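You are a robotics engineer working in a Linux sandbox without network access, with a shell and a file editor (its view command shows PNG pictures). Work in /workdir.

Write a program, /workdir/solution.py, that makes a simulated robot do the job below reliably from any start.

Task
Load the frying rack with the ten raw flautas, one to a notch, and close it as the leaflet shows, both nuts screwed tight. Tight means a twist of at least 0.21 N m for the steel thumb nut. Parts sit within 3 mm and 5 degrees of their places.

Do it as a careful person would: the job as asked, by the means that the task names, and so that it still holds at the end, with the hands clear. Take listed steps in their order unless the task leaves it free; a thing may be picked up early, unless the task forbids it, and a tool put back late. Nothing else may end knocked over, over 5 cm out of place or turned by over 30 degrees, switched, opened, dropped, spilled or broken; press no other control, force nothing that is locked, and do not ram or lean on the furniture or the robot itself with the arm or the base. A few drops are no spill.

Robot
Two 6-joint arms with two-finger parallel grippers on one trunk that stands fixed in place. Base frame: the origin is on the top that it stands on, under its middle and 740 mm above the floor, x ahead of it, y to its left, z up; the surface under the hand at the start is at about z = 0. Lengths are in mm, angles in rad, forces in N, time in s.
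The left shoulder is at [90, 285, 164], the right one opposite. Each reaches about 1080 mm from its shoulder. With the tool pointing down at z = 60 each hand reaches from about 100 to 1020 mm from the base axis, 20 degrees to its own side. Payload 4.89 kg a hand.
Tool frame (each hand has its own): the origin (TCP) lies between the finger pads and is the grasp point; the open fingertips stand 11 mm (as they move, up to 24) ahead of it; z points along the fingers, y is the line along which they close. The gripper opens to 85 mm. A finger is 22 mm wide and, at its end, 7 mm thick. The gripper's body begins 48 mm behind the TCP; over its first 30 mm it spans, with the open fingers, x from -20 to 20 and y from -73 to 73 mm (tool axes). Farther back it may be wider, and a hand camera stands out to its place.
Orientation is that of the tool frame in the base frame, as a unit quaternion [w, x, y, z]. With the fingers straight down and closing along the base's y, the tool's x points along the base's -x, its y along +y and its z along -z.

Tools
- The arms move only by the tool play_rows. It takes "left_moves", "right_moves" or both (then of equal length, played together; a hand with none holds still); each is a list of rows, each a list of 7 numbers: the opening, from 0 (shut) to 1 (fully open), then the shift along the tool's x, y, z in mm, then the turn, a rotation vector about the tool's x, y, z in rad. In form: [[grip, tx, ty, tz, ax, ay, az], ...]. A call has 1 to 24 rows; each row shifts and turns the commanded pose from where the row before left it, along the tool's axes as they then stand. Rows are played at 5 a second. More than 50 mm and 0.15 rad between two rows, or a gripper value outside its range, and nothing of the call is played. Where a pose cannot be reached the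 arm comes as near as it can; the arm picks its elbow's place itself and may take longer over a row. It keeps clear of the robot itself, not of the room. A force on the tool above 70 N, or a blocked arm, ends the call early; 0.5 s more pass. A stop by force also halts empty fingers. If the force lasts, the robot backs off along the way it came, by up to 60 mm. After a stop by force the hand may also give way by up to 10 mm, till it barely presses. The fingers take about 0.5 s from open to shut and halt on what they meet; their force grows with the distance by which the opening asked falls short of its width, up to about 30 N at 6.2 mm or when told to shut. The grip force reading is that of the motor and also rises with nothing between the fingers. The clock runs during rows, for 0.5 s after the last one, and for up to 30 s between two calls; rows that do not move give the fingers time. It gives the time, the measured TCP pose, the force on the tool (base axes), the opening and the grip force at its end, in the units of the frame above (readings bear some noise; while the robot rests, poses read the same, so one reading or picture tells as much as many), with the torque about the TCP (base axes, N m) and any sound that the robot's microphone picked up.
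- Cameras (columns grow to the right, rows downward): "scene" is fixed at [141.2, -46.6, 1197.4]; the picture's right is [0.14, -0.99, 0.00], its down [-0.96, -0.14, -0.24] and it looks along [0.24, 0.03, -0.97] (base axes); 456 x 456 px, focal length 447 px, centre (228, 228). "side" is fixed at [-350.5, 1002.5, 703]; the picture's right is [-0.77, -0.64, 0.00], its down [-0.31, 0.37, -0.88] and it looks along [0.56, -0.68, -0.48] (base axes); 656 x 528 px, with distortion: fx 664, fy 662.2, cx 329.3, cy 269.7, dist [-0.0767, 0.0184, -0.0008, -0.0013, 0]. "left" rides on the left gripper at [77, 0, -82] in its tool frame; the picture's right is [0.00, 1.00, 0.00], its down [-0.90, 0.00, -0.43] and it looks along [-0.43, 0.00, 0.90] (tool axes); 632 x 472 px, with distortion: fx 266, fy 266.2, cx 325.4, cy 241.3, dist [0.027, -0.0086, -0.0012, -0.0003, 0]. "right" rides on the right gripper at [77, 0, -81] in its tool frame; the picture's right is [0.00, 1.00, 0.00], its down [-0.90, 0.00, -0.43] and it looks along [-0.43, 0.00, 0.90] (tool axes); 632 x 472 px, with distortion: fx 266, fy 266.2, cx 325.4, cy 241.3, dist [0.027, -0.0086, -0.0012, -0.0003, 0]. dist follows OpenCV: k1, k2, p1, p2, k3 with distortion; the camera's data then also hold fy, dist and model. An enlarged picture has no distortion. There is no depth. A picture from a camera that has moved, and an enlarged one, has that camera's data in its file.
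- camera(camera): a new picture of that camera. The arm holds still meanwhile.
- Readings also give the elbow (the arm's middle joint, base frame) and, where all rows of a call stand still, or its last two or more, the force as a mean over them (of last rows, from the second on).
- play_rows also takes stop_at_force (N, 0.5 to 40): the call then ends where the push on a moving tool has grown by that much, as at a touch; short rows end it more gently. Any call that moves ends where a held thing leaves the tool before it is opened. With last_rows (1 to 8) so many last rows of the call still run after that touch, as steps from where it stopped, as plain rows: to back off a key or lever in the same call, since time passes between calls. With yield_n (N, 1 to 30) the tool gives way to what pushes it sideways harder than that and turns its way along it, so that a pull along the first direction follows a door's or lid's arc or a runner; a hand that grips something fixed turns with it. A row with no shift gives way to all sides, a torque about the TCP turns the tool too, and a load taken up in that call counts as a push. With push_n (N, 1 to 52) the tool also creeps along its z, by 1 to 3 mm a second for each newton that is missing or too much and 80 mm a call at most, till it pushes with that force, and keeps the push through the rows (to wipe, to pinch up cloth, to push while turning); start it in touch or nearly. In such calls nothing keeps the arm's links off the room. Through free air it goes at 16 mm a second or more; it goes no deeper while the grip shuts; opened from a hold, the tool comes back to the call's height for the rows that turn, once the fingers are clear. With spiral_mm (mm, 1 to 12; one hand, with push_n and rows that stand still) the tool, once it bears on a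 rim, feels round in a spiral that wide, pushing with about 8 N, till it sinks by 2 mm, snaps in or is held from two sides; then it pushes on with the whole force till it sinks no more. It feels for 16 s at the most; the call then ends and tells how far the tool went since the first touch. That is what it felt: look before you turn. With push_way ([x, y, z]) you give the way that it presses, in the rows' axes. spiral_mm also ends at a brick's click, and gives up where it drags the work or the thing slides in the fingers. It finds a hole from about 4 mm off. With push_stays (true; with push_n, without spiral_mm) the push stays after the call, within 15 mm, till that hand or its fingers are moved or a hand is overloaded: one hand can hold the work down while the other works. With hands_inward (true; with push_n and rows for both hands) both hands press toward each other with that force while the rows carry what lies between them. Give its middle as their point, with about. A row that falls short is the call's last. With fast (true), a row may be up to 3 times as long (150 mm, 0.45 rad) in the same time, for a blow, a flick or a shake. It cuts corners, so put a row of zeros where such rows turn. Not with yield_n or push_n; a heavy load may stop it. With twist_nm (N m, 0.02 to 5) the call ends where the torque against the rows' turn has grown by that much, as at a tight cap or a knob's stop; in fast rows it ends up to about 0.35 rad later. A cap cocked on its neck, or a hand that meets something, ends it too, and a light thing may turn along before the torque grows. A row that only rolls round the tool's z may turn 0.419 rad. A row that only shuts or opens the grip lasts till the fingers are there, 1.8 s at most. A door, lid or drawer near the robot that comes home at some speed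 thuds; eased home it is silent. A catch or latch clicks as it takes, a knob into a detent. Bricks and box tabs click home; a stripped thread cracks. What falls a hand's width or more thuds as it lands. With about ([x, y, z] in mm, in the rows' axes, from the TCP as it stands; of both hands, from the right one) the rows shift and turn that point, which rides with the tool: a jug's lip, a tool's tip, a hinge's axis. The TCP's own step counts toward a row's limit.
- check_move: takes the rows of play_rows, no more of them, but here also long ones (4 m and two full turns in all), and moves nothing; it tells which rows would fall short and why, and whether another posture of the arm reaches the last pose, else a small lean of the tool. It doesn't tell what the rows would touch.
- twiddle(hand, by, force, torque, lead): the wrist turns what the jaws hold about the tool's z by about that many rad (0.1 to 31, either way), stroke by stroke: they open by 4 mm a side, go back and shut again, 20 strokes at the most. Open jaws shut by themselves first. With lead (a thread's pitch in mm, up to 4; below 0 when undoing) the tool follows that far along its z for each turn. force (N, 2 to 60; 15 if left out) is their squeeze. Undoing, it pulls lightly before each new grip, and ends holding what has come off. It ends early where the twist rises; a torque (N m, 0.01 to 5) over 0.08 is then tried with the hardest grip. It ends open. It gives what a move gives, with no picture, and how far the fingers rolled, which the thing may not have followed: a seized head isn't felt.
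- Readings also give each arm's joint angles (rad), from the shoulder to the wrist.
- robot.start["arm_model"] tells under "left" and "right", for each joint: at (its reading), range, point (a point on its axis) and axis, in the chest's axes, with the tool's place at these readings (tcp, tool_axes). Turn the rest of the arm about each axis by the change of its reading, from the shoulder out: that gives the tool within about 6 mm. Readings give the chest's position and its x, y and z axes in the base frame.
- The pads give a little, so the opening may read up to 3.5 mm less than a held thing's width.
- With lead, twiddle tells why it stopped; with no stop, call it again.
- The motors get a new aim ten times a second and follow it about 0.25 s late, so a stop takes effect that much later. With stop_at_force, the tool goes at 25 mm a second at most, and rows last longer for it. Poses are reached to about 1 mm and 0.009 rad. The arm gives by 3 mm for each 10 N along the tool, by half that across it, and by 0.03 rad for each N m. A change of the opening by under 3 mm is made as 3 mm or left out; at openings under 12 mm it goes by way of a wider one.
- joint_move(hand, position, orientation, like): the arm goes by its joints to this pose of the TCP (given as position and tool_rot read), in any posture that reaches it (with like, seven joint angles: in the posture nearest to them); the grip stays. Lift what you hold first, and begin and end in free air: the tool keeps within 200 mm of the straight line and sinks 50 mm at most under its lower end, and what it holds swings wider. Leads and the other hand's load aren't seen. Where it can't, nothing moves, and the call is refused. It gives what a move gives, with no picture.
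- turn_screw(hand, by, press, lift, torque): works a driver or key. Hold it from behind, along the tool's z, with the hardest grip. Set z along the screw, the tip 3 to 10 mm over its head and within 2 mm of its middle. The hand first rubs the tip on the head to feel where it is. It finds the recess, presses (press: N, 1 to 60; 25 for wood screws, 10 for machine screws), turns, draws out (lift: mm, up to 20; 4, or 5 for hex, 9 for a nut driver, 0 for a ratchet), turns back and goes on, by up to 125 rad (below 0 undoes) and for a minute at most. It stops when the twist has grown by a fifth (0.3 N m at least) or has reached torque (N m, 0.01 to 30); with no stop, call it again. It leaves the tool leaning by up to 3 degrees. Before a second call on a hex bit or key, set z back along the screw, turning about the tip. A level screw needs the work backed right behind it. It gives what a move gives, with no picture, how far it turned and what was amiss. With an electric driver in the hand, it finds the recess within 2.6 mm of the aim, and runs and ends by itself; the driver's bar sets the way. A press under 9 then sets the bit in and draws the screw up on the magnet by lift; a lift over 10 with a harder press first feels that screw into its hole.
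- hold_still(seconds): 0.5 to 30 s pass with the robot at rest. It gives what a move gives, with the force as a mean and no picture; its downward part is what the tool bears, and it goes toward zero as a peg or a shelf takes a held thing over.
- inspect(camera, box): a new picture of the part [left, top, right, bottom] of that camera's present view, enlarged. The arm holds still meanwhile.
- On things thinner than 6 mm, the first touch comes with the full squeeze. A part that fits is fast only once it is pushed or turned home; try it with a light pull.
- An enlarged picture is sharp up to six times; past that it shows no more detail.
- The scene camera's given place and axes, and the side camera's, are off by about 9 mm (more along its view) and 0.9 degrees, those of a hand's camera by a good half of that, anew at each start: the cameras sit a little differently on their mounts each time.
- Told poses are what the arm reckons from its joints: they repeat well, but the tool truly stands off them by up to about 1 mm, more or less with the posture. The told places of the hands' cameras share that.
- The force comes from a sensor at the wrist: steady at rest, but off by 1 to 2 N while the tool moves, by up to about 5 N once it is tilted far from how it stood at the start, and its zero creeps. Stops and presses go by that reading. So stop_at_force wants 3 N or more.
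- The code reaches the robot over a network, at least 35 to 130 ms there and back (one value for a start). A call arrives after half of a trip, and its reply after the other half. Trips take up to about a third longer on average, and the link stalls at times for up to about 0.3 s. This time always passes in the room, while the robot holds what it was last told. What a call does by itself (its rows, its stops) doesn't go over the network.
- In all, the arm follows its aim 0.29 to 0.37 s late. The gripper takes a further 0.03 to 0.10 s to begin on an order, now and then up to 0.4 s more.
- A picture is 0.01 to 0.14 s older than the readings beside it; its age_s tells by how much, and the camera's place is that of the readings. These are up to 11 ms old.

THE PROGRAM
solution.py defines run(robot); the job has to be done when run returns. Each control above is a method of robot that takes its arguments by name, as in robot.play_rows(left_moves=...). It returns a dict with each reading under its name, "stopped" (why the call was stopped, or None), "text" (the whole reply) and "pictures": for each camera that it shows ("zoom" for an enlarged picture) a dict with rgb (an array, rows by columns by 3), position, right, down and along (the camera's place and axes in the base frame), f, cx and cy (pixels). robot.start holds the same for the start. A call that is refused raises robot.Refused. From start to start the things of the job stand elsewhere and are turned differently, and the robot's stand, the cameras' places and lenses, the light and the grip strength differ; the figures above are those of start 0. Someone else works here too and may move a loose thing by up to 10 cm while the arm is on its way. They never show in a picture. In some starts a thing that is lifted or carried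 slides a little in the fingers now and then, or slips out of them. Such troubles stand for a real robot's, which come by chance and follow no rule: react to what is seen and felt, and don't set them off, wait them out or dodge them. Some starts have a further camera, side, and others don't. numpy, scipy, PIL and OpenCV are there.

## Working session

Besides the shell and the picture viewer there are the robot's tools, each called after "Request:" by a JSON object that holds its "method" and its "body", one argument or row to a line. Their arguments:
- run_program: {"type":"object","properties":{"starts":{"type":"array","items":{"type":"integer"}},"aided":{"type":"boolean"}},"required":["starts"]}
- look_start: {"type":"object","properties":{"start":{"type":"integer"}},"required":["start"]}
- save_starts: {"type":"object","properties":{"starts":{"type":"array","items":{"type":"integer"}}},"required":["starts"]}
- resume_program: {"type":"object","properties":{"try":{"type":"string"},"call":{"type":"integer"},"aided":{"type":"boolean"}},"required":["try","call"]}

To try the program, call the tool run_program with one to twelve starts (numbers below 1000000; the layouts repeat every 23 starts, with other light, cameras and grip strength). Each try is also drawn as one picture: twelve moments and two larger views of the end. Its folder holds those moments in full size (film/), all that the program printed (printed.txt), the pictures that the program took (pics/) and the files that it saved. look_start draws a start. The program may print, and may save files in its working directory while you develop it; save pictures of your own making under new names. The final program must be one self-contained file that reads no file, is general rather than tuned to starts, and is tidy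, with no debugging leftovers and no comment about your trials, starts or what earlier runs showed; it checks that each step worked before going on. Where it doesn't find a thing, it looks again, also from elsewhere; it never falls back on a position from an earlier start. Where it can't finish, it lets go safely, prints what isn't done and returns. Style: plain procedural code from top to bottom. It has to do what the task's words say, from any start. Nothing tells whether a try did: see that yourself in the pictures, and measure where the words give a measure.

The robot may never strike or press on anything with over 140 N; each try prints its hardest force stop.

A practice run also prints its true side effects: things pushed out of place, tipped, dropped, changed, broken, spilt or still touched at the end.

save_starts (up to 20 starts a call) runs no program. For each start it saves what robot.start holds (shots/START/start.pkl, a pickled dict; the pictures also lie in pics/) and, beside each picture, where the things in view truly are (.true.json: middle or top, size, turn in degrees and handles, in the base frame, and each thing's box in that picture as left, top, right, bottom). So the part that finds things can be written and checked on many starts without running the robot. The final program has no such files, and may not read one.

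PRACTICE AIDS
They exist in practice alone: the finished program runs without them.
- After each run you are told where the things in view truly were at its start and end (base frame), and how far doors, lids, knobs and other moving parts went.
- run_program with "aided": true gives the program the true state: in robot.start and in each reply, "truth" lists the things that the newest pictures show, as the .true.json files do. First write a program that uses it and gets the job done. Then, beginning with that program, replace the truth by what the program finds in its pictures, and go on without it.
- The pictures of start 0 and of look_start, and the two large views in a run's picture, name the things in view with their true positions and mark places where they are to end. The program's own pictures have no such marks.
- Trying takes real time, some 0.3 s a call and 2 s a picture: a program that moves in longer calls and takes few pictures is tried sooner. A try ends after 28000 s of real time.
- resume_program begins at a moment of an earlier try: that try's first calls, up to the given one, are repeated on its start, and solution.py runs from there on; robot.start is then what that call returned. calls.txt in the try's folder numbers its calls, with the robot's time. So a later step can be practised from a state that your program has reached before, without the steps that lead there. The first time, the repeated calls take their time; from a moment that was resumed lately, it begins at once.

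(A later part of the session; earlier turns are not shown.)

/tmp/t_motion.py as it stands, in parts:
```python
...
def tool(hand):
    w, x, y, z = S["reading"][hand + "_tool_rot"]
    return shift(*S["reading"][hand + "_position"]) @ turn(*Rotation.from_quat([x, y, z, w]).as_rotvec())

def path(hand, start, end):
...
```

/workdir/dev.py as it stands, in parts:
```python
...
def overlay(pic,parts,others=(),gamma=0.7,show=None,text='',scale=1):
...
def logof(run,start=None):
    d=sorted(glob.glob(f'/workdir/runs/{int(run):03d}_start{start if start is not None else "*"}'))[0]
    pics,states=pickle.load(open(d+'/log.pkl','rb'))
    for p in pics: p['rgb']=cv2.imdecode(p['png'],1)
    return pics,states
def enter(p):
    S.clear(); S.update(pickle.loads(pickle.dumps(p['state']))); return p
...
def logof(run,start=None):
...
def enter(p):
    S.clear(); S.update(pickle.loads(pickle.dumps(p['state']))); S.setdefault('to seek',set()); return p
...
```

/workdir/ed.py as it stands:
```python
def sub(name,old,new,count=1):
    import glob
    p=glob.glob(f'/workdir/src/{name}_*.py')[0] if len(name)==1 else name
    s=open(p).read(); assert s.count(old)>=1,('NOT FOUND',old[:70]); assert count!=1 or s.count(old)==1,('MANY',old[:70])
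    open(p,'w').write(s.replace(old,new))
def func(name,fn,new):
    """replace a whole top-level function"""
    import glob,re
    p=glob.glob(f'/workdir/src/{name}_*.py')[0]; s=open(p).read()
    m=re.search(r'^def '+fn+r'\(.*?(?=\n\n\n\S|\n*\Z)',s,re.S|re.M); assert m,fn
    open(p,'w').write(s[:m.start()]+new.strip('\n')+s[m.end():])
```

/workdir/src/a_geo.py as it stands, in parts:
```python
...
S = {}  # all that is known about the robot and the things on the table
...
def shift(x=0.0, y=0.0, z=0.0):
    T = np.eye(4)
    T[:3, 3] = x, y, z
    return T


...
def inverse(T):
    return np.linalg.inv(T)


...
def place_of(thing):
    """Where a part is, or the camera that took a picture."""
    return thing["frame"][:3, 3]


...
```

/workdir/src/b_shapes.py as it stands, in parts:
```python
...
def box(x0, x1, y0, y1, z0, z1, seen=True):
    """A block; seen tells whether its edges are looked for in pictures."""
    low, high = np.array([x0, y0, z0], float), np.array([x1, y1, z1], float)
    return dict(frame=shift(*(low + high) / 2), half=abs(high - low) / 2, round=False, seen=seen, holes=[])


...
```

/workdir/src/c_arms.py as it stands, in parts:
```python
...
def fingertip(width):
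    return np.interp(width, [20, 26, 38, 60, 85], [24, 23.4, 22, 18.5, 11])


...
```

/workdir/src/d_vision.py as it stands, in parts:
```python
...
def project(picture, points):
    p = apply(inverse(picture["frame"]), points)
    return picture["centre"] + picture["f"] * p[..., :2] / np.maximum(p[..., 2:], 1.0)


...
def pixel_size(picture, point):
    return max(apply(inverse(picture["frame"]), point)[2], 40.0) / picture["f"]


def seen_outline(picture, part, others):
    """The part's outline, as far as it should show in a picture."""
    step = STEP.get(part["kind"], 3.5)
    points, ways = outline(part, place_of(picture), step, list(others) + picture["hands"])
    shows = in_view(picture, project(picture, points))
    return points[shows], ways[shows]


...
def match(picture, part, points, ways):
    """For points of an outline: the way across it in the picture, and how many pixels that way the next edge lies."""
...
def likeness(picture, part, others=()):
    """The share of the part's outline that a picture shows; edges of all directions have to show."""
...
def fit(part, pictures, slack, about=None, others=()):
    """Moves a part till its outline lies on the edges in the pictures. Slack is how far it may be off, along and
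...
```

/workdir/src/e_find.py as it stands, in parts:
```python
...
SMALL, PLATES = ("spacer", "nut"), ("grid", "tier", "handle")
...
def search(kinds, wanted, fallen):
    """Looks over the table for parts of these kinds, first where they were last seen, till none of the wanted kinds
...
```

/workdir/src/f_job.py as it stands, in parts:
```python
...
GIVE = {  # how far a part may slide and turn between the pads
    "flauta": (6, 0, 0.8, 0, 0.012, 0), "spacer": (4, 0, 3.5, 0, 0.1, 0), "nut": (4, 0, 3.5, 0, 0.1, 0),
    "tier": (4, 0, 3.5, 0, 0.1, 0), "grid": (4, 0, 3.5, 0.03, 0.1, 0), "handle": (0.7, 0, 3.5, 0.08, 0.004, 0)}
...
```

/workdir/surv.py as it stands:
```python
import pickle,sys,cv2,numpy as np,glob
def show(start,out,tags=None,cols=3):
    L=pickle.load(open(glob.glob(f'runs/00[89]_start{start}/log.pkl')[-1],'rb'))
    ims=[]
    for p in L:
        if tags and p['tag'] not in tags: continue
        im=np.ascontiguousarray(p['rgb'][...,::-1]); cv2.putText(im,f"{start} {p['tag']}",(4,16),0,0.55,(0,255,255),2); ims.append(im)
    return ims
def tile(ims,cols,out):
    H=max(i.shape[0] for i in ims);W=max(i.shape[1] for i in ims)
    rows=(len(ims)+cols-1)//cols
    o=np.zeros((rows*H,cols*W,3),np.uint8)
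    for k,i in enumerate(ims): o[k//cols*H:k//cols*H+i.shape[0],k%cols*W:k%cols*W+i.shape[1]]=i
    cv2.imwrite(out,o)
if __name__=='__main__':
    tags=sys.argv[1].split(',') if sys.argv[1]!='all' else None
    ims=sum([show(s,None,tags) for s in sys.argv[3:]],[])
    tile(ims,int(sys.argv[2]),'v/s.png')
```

View /workdir/v/s.png

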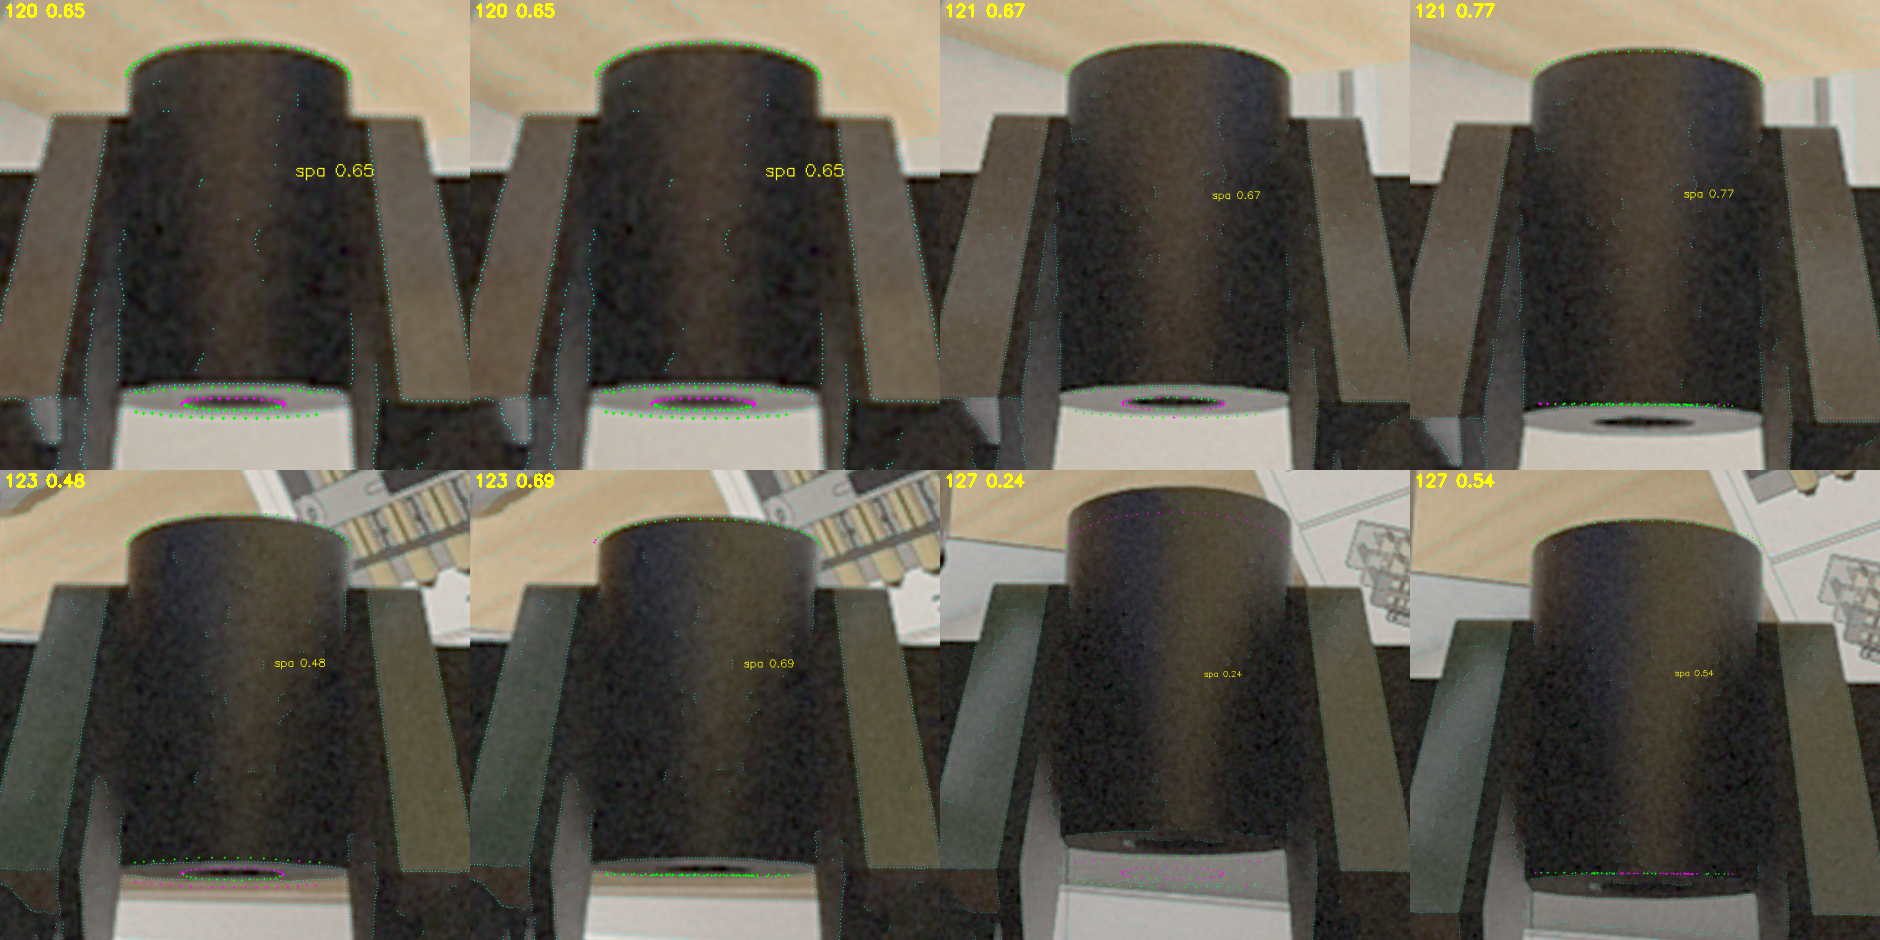

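```bash
cd /workdir && cat > /tmp/st.py <<'E'
import glob,re
rows=[]
for f in sorted(glob.glob('runs/0[23]*/log.txt')):
    L=open(f).read().split('\n'); kind=None; cur=None
    for l in L:
        m=re.search(r'==== FILL (\w+)',l)
        if m: kind=m.group(1)
        if re.search(r'\] +put_in F',l) and kind in('spacer',): cur=dict(f=f[5:-8],call=l.split()[0],looks=[],rubs=0,end='')
        if cur:
            m=re.search(r'look_in_hand -> (\w+) pic(\d+) \[(.*?)\] rot\[(.*?)\] kept ([\d.]+) slid ([\d.]+)',l)
            if m: cur['looks'].append((m.group(2),[round(float(x),1) for x in m.group(3).split()],[int(float(x)) for x in m.group(4).split()],float(m.group(5)),float(m.group(6))))
            if ' rub ' in l: cur['rubs']+=1
            if 'slide_down ->' in l or 'put_in raised' in l: cur['end']=l.split(']')[1].strip()[:50]; rows.append(cur); cur=None
import numpy as np
lean=[r for r in rows if r['looks'] and abs(r['looks'][0][2][0])>150]
up=[r for r in rows if r['looks'] and abs(r['looks'][0][2][0])<=150]
print(len(up),'upright rubs',np.bincount([r['rubs'] for r in up]))
print(len(lean),'lean rubs',np.bincount([r['rubs'] for r in lean]))
for r in rows:
    if r in lean and r['f']>='026' or any(l[4]>l[3]+0.1 for l in r['looks']) or r['rubs']>6: print(r['f'],r['call'],r['rubs'],r['end'],[(l[0],l[1][0],l[1][2],l[2][0],l[3],l[4]) for l in r['looks']])
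E
python3 /tmp/st.py; grep -h "twiddle" runs/036*/log.txt | cut -c1-330 | head -30
```

```text
51 upright rubs [36 13  0  0  2]
62 lean rubs [37  9  8  0  1  1  2  0  0  0  0  0  0  0  0  0  4]
021_start115 [419 0 put_in raised Setback the spacer catches on a post [('88', -3.3, 22.1, -622, 0.71, 0.65), ('89', -5.0, 25.4, -693, 0.61, 0.74)]
021_start115 [487 0 slide_down -> height 0.7 [('90', -3.7, 22.6, -687, 0.63, 0.89), ('91', -3.7, 22.5, -687, 0.74, 0.73)]
026_start139 [1036 0 slide_down -> height 13.1 [('234', -1.8, 27.1, 297, 0.83, 0.84), ('235', -1.9, 27.1, 293, 0.84, 0.83)]
026_start139 [1288 0 slide_down -> height 4.2 [('280', -4.8, 21.2, -619, 0.64, 0.7), ('281', -4.7, 21.0, -618, 0.65, 0.69)]
026_start139 [1317 4 slide_down -> height 6.4 [('285', -3.0, 21.9, -764, 0.84, 0.85), ('286', -3.0, 21.9, -764, 0.82, 0.82)]
026_start147 [1046 0 slide_down -> height 15.3 [('242', 0.5, 26.8, 299, 0.89, 0.88), ('243', 0.5, 26.8, 298, 0.93, 0.93)]
026_start147 [4338 0 slide_down -> height -0.5 [('972', -0.3, 26.3, 480, 0.82, 0.82), ('973', -0.2, 26.1, 479, 0.87, 0.86)]
028_start165 [591 16 put_in raised Setback the spacer catches on a post [('110', -7.9, 26.0, -675, 0.24, 0.76), ('111', -7.8, 25.8, -673, 0.73, 0.7)]
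028_start165 [632 6 slide_down -> height 1.6 [('112', -8.0, 25.4, -674, 0.48, 0.53), ('113', -7.8, 24.9, -670, 0.76, 0.7)]
028_start165 [678 2 slide_down -> height 6.1 [('117', 8.7, 26.8, -877, 0.74, 0.78), ('118', 8.6, 26.8, -876, 0.86, 0.87)]
028_start166 [581 2 slide_down -> height -0.9 [('118', -0.8, 19.5, 824, 0.86, 0.87), ('119', -0.9, 19.4, 824, 0.94, 0.94)]
032_start173 [245 0 slide_down -> height -0.3 [('46', -1.9, 26.9, 482, 0.7, 0.71), ('47', -2.0, 26.9, 482, 0.82, 0.82)]
032_start175 [241 0 slide_down -> height 13.2 [('51', -1.3, 27.4, 302, 0.57, 0.6), ('52', -1.3, 27.4, 301, 0.62, 0.62)]
032_start177 [228 1 slide_down -> height -0.9 [('43', 0.1, 26.9, 303, 0.84, 0.84), ('44', 0.1, 26.9, 303, 0.92, 0.92)]
032_start177 [285 1 slide_down -> height 0.7 [('48', -3.2, 26.4, 787, 0.79, 0.8), ('49', -3.3, 26.5, 790, 0.84, 0.86)]
032_start190 [299 0 slide_down -> height -0.7 [('49', -0.6, 27.4, 302, 0.81, 0.8), ('50', -0.7, 27.5, 299, 0.88, 0.87)]
032_start190 [333 0 slide_down -> height -0.8 [('54', -1.7, 26.7, 646, 0.84, 0.82), ('55', -1.8, 26.9, 647, 0.83, 0.83)]
036_start200 [430 5 slide_down -> height -0.5 [('89', -0.8, 26.8, 293, 0.77, 0.74), ('90', -0.6, 26.7, 285, 0.82, 0.81)]
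036_start200 [471 2 slide_down -> height -0.4 [('94', -0.6, 26.0, 643, 0.79, 0.78), ('95', -0.5, 25.9, 642, 0.83, 0.84)]
036_start201 [503 0 slide_down -> height -1.0 [('104', -0.5, 26.6, 298, 0.87, 0.87), ('105', -0.5, 26.5, 296, 0.9, 0.9)]
036_start202 [473 1 slide_down -> height 0.0 [('89', -0.2, 27.2, 309, 0.77, 0.8), ('90', -0.4, 27.4, 310, 0.92, 0.92)]
036_start202 [507 0 slide_down -> height -0.5 [('94', -1.5, 26.8, 480, 0.65, 0.65), ('95', -1.5, 26.8, 479, 0.73, 0.73)]
036_start203 [368 0 slide_down -> height 13.4 [('80', -0.9, 27.4, 296, 0.69, 0.69), ('81', -0.9, 27.4, 295, 0.78, 0.78)]
036_start203 [548 2 slide_down -> height -0.5 [('115', -1.6, 26.0, 482, 0.85, 0.82), ('116', -1.8, 26.1, 483, 0.88, 0.88)]
036_start203 [580 16 put_in raised Setback the spacer catches on a post [('120', -5.2, 26.0, -712, 0.65, 0.85), ('121', -5.2, 25.8, -711, 0.78, 0.79)]
036_start203 [619 16 put_in raised Setback the spacer catches on a post [('122', -2.0, 19.9, -701, 0.4, 0.7), ('123', -4.2, 24.0, -711, 0.69, 0.84)]
036_start203 [664 16 put_in raised Setback the spacer catches on a post [('125', 1.2, 18.8, -661, 0.41, 0.79), ('126', -2.0, 25.8, -726, 0.51, 0.84)]
036_start204 [496 1 slide_down -> height 0.2 [('105', -0.4, 27.2, 298, 0.9, 0.91), ('106', -0.6, 27.4, 298, 0.92, 0.91)]
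036_start204 [576 2 slide_down -> height 0.2 [('121', -2.6, 22.0, -619, 0.75, 0.72), ('122', -2.8, 22.1, -621, 0.86, 0.87)]
036_start205 [277 0 slide_down -> height 12.9 [('52', -1.3, 27.1, 303, 0.7, 0.74), ('53', -1.4, 27.3, 302, 0.74, 0.75)]
036_start205 [471 1 slide_down -> height -0.5 [('87', -0.5, 27.3, 304, 0.64, 0.64), ('88', -0.5, 27.5, 302, 0.66, 0.69)]
036_start205 [502 2 slide_down -> height -0.6 [('92', -1.6, 26.4, 475, 0.49, 0.5), ('93', -1.6, 26.4, 469, 0.77, 0.76)]
[589 t=998 w=1453]    twiddle {'by': 25, 'force': 15, 'torque': 0.32, 'lead': np.float64(1.25)} {'stopped': None, 'fingers rolled': 19.199, 'strokes': 7} [ 371.3 -145.7  132.7] [-0.8 -1.4  0.1] [ 0.17 -0.11  0.  ] 39.3
[596 t=1084 w=1639]    twiddle {'by': 25, 'force': 15, 'torque': 0.32, 'lead': np.float64(1.25)} {'stopped': 'the twist at the wrist rose to the torque asked for', 'fingers rolled': 18.466, 'strokes': 8} [ 370.1 -145.8  130.1] [-0.7 -1.3  0.1] [ 0.17 -0.09  0.  ] 42.0
[641 t=1221 w=1847]    twiddle {'by': 25, 'force': 15, 'torque': 0.32, 'lead': np.float64(1.25)} {'stopped': None, 'fingers rolled': 18.85, 'strokes': 7} [392.8  96.7 132.7] [-1.  -1.3  0.7] [ 0.18 -0.15  0.02] 41.7
[647 t=1297 w=1972]    twiddle {'by': 25, 'force': 15, 'torque': 0.32, 'lead': np.float64(1.25)} {'stopped': None, 'fingers rolled': 18.85, 'strokes': 7} [393.   97.6 129.4] [-0.5 -1.2  0.3] [ 0.14 -0.1   0.01] 41.1
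[653 t=1322 w=2013]    twiddle {'by': 25, 'force': 15, 'torque': 0.32, 'lead': np.float64(1.25)} {'stopped': 'the twist at the wrist rose to the torque asked for', 'fingers rolled': 0.332, 'strokes': 2} [393.3  97.2 129.5] [-0.3 -1.6  1.2] [ 0.2  -0.05  0.  ] 39.3
[657 t=1052 w=1489]    twiddle {'by': 25, 'force': 15, 'torque': 0.32, 'lead': np.float64(1.25)} {'stopped': None, 'fingers rolled': 17.279, 'strokes': 7} [196.   58.7 131.8] [-1.1  0.1 -0.4] [-0.02 -0.19 -0.02] 39.2
[663 t=1127 w=1656]    twiddle {'by': 25, 'force': 15, 'torque': 0.32, 'lead': np.float64(1.25)} {'stopped': None, 'fingers rolled': 17.279, 'strokes': 7} [196.2  58.7 129.7] [-0.8 -0.3 -0.1] [ 0.04 -0.13 -0.01] 39.2
[669 t=1163 w=1739]    twiddle {'by': 25, 'force': 15, 'torque': 0.32, 'lead': np.float64(1.25)} {'stopped': 'the twist at the wrist rose to the torque asked for', 'fingers rolled': 3.56, 'strokes': 4} [195.9  58.5 127.7] [-0.9 -0.1 -0.4] [ 0.01 -0.13 -0.02] 39.2
[714 t=1296 w=1953]    twiddle {'by': 25, 'force': 15, 'torque': 0.32, 'lead': np.float64(1.25)} {'stopped': None, 'fingers rolled': 17.802, 'strokes': 7} [432.3  -3.6 134.2] [-0.6  0.3 -0.7] [-0.05 -0.09 -0.01] 39.2
[720 t=1370 w=2108]    twiddle {'by': 25, 'force': 15, 'torque': 0.32, 'lead': np.float64(1.25)} {'stopped': None, 'fingers rolled': 17.802, 'strokes': 7} [431.8  -3.9 131.2] [-1.  -0.2 -0.4] [ 0.02 -0.15 -0.02] 41.7
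[726 t=1405 w=2201]    twiddle {'by': 25, 'force': 15, 'torque': 0.32, 'lead': np.float64(1.25)} {'stopped': 'the twist at the wrist rose to the torque asked for', 'fingers rolled': 2.513, 'strokes': 4} [432.3  -4.  129.6] [-1.3  0.4 -0.5] [-0.06 -0.19  0.  ] 42.3
[620 t=974 w=1393]    twiddle {'by': 25, 'force': 15, 'torque': 0.32, 'lead': np.float64(1.25)} {'stopped': None, 'fingers rolled': 19.024, 'strokes': 7} [382.7 -54.4 132.6] [ 1.1 -0.2  0. ] [ 0.04  0.14 -0.02] 41.1
[627 t=1052 w=1564]    twiddle {'by': 25, 'force': 15, 'torque': 0.32, 'lead': np.float64(1.25)} {'stopped': None, 'fingers rolled': 19.024, 'strokes': 7} [382.4 -54.2 127.6] [1.  0.3 0.3] [-0.03  0.14 -0.01] 41.1
[634 t=1079 w=1615]    twiddle {'by': 25, 'force': 15, 'torque': 0.32, 'lead': np.float64(1.25)} {'stopped': 'the twist at the wrist rose to the torque asked for', 'fingers rolled': 0.314, 'strokes': 2} [381.9 -54.7 128.2] [ 1.2 -0.3  0.8] [ 0.05  0.19 -0.01] 41.1
[681 t=1219 w=1845]    twiddle {'by': 25, 'force': 15, 'torque': 0.32, 'lead': np.float64(1.25)} {'stopped': None, 'fingers rolled': 18.675, 'strokes': 7} [400.7 188.8 132.5] [0.8 0.4 0. ] [-0.05  0.12 -0.02] 42.0
[687 t=1296 w=1967]    twiddle {'by': 25, 'force': 15, 'torque': 0.32, 'lead': np.float64(1.25)} {'stopped': None, 'fingers rolled': 18.675, 'strokes': 7} [400.9 189.  129.8] [0.6 1.  0.3] [-0.12  0.08 -0.01] 41.7
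[693 t=1322 w=2008]    twiddle {'by': 25, 'force': 15, 'torque': 0.32, 'lead': np.float64(1.25)} {'stopped': 'the twist at the wrist rose to the torque asked for', 'fingers rolled': 0.716, 'strokes': 2} [400.7 188.5 129.7] [0.9 0.4 0.3] [-0.06  0.12 -0.01] 39.3
[702 t=1139 w=1666]    twiddle {'by': 25, 'force': 15, 'torque': 0.32, 'lead': np.float64(1.25)} {'stopped': None, 'fingers rolled': 16.406, 'strokes': 6} [182.8 128.2 134.6] [-0.9  0.6  0. ] [-0.08 -0.15  0.04] 42.0
[708 t=1209 w=1835]    twiddle {'by': 25, 'force': 15, 'torque': 0.32, 'lead': np.float64(1.25)} {'stopped': None, 'fingers rolled': 16.406, 'strokes': 6} [182.3 128.1 129.9] [-0.5  0.7  0.5] [-0.07 -0.1   0.04] 41.6
[714 t=1252 w=1924]    twiddle {'by': 25, 'force': 15, 'torque': 0.32, 'lead': np.float64(1.25)} {'stopped': 'the twist at the wrist rose to the torque asked for', 'fingers rolled': 4.904, 'strokes': 4} [182.8 127.2 129.5] [-0.5  0.8 -0.2] [-0.11 -0.09  0.03] 41.6
[763 t=1387 w=2115]    twiddle {'by': 25, 'force': 15, 'torque': 0.32, 'lead': np.float64(1.25)} {'stopped': None, 'fingers rolled': 17.802, 'strokes': 7} [425.6 143.5 133.7] [-0.6  0.4 -0.9] [-0.03 -0.09  0.  ] 41.6
[769 t=1460 w=2288]    twiddle {'by': 25, 'force': 15, 'torque': 0.32, 'lead': np.float64(1.25)} {'stopped': None, 'fingers rolled': 17.802, 'strokes': 7} [426.  143.3 130.4] [-0.7  0.1 -0.6] [-0.03 -0.11  0.02] 42.0
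[775 t=1494 w=2385]    twiddle {'by': 25, 'force': 15, 'torque': 0.32, 'lead': np.float64(1.25)} {'stopped': 'the twist at the wrist rose to the torque asked for', 'fingers rolled': 2.112, 'strokes': 4} [426.2 143.5 129.1] [-1.   0.   0.1] [ 0.01 -0.14 -0.01] 39.2
[627 t=983 w=1388]    twiddle {'by': 25, 'force': 15, 'torque': 0.32, 'lead': np.float64(1.25)} {'stopped': None, 'fingers rolled': 17.977, 'strokes': 7} [231.  -14.8 132.4] [ 0.  -0.6 -1. ] [ 0.1   0.01 -0.01] 42.0
[633 t=1058 w=1538]    twiddle {'by': 25, 'force': 15, 'torque': 0.32, 'lead': np.float64(1.25)} {'stopped': None, 'fingers rolled': 17.977, 'strokes': 7} [231.4 -13.8 127.8] [ 0.1  0.7 -0.6] [-0.09  0.02 -0.01] 41.5
[639 t=1084 w=1595]    twiddle {'by': 25, 'force': 15, 'torque': 0.32, 'lead': np.float64(1.25)} {'stopped': 'the twist at the wrist rose to the torque asked for', 'fingers rolled': 1.379, 'strokes': 3} [230.7 -14.4 128.4] [ 1.   0.8 -1.2] [-0.11  0.15  0.01] 41.2
[694 t=1228 w=1840]    twiddle {'by': 25, 'force': 15, 'torque': 0.32, 'lead': np.float64(1.25)} {'stopped': None, 'fingers rolled': 18.326, 'strokes': 7} [463.6  58.5 133. ] [0.2 0.2 0.4] [0.   0.03 0.  ] 38.9
[700 t=1304 w=1969]    twiddle {'by': 25, 'force': 15, 'torque': 0.32, 'lead': np.float64(1.25)} {'stopped': None, 'fingers rolled': 18.326, 'strokes': 7} [463.2  58.9 130.5] [ 0.4 -0.2 -0.4] [ 0.03  0.06 -0.01] 42.0
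[706 t=1331 w=2013]    twiddle {'by': 25, 'force': 15, 'torque': 0.32, 'lead': np.float64(1.25)} {'stopped': 'the twist at the wrist rose to the torque asked for', 'fingers rolled': 1.065, 'strokes': 3} [463.2  58.4 130.3] [ 0.6 -0.5 -0.2] [0.08 0.1  0.  ] 41.2
```

```bash
cd /workdir && python3 - <<'E'
import sys; sys.path.insert(0,'/workdir')
from ed import *
func('f','look_in_hand','''
def look_in_hand(picture):
    """Sees whether the held part has slid between the fingers, and where to. Of a flauta only the half before the
    fingers shows well, and only its slide along itself matters. A spacer or nut that is taken to show an end face
    edge-on has few edges left to match, which mustn't count in its favour."""
    part = S["held"]
    kind, about, covers = part["kind"], tool() @ shift(z=fingertip(part["width"]) - 6), []
    if kind == "flauta":
        about, covers = part["frame"], [dict(box(-50, 50, -30, 30, -60, 60), frame=about @ shift(x=-55))]
    give, play_in_grip = np.array(GIVE[kind]), np.array([0, 0.15, 0, 0.002, 0, 0.002])
    kept = fit(part, [picture], 0.1 * give + play_in_grip, about, covers)
    slid = fit(dict(part, frame=shift(z=-give[2]) @ part["frame"]), [picture], give + play_in_grip, about, covers)
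    if kind in SMALL:
        before, after = (len(seen_outline(picture, found, covers)[0]) + 1 for found in (kept, slid))
        slid["likeness"] *= min(1.15 * after / before, 1)
    found = slid if slid["likeness"] > kept["likeness"] + 0.1 else kept
    if found["likeness"] > 0.25:
        part.update({"frame": found["frame"], "in hand": inverse(tool()) @ found["frame"]})
    return found["likeness"] > 0.25
''')
E
cat > /tmp/t2.py <<'E'
exec(open('/workdir/dev.py').read())
import re,os
for f in sorted(glob.glob('runs/0[23]*/log.txt')):
    if not (os.path.exists(f[:-3]+'pkl') or os.path.exists('/tmp/cache/'+f.split('/')[1])): continue
    kind=None; ns=[]
    for l in open(f):
        m=re.search(r'==== FILL (\w+)',l)
        if m: kind=m.group(1)
        m=re.search(r'look_in_hand -> (\w+) pic(\d+) \[(.*?)\] rot\[(.*?)\] kept ([\d.]+) slid ([\d.]+)',l)
        if m and kind in SMALL and float(m.group(6))>float(m.group(5))+0.08: ns.append((int(m.group(2)),m.group(3),m.group(4),m.group(5),m.group(6)))
    if not ns: continue
    run,start=re.match(r'runs/(\d+)_start(\d+)',f).groups()
    pics,_=logof(run,start)
    for n,*r in ns:
        p=enter(pics[n]); part=S['held']
        if not part: continue
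        S['reading']={S['hand']+'_position':p['tool'][:3,3],S['hand']+'_tool_rot':np.roll(Rotation.from_matrix(p['tool'][:3,:3]).as_quat(),1)}
        b=part['in hand'].copy(); part.setdefault('width',22)
        ok=look_in_hand(p)
        print(f[5:-8],n,part['kind'],'before',b[:3,3].round(1),b[0,2].round(3),'old',r[0],r[1].split()[0],r[2:],'new',ok,part['in hand'][:3,3].round(1),part['in hand'][0,2].round(3))
E
timeout 550 python3 /tmp/t2.py
```

```text
021_start115 89 spacer before [-3.3 -0.  22.1] -0.622 old -5.04 -0.01 25.37 -693. ['0.61', '0.74'] new True [-5.  -0.  25.4] -0.693
021_start115 90 spacer before [-5.  -0.  25.4] -0.693 old -3.71  0.01 22.57 -687. ['0.63', '0.89'] new True [-3.7  0.  22.6] -0.688
021_start115 265 nut before [ 0.6  0.  21.5] -0.0 old -0.24  0.04 24.83 -10. ['0.71', '0.83'] new True [-0.3  0.  24.9] -0.011
025_start152 154 nut before [ 0.9  0.  20.3] 0.285 old  1.2  -0.1  19.42 223. ['0.81', '0.92'] new True [ 1.1 -0.1 19.5] 0.224
028_start165 110 spacer before [-3.1  0.  21.5] -0.622 old -7.86 -0.02 25.96 -675. ['0.24', '0.76'] new True [-7.9 -0.1 26. ] -0.674
036_start203 120 spacer before [-2.9  0.  21.2] -0.622 old -5.16  0.04 26.01 -712. ['0.65', '0.85'] new True [-5.2 -0.  26. ] -0.713
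036_start203 122 spacer before [-5.2  0.1 25.8] -0.711 old -1.99  0.09 19.86 -701. ['0.40', '0.70'] new True [-2.   0.  19.9] -0.701
036_start203 123 spacer before [-2.   0.1 19.9] -0.701 old -4.17  0.11 24.02 -711. ['0.69', '0.84'] new True [-1.9  0.1 19.7] -0.702
036_start203 125 spacer before [-4.2  0.1 24. ] -0.711 old  1.22  0.12 18.77 -661. ['0.41', '0.79'] new True [ 0.6  0.1 20.3] -0.713
036_start203 126 spacer before [ 1.2  0.1 18.8] -0.661 old -2.04  0.15 25.84 -726. ['0.51', '0.84'] new True [-2.1  0.1 25.8] -0.725
036_start203 127 spacer before [-2.   0.1 25.8] -0.726 old  1.27  0.13 19.42 -714. ['0.56', '0.80'] new True [ 1.3  0.1 19.4] -0.714
```

```bash
cd /workdir && cat > /tmp/t3.py <<'E'
exec(open('/workdir/dev.py').read())
ims=[]
for run,start,n in ((36,203,120),(21,115,89),(28,165,110),(25,152,154)):
    pics,_=logof(run,start)
    p=enter(pics[n]); part=S['held']; kind=part['kind']
    about=p['tool']@shift(z=fingertip(22)-6)
    give, play_in_grip = np.array(GIVE[kind]), np.array([0, 0.15, 0, 0.002, 0, 0.002])
    kept = fit(part, [p], 0.1 * give + play_in_grip, about, [])
    slid = fit(dict(part, frame=shift(z=-give[2]) @ part["frame"]), [p], give + play_in_grip, about, [])
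    for q in (kept,slid):
        ih=inverse(p['tool'])@q['frame']
        pts,w=seen_outline(p,q,[])
        print(n,ih[:3,3],ih[0,2],len(pts),q['likeness'])
        im=overlay(p,[q],scale=4,gamma=0.55,show='spacer')
        c=((project(p,place_of(kept))+0.5)*4).astype(int)
        r=int(22/pixel_size(p,place_of(kept))*4)
        im=cv2.resize(im[max(c[1]-r,0):c[1]+r,c[0]-r:c[0]+r],(470,470),interpolation=cv2.INTER_AREA)
        cv2.putText(im,'%d %.2f'%(n,likeness(p,q)),(4,16),0,0.55,(0,255,255),2)
        ims.append(im)
cv2.imwrite('v/s.png',np.vstack([np.hstack(ims[:4]),np.hstack(ims[4:])]))
E
python3 /tmp/t3.py
```

```text
120 [-2.94 -0.02 21.45] -0.6208691085016985 103 0.6489147789555609
120 [-5.15 -0.03 26.01] -0.7126287282751985 109 0.846605094305032
89 [-3.5  -0.01 22.33] -0.6222932329413048 106 0.603858524332267
89 [-5.02 -0.03 25.36] -0.693430818389741 110 0.7929805232173385
110 [-3.06 -0.04 21.53] -0.6341391436862446 107 0.240954705501652
110 [-7.89 -0.06 25.95] -0.6738208851260031 107 0.7805083430533009
154 [ 0.63 -0.05 20.01] 0.2703213291887745 114 0.8077314931738762
154 [ 1.13 -0.07 19.52] 0.22373979171789382 114 0.9176457993467294
```

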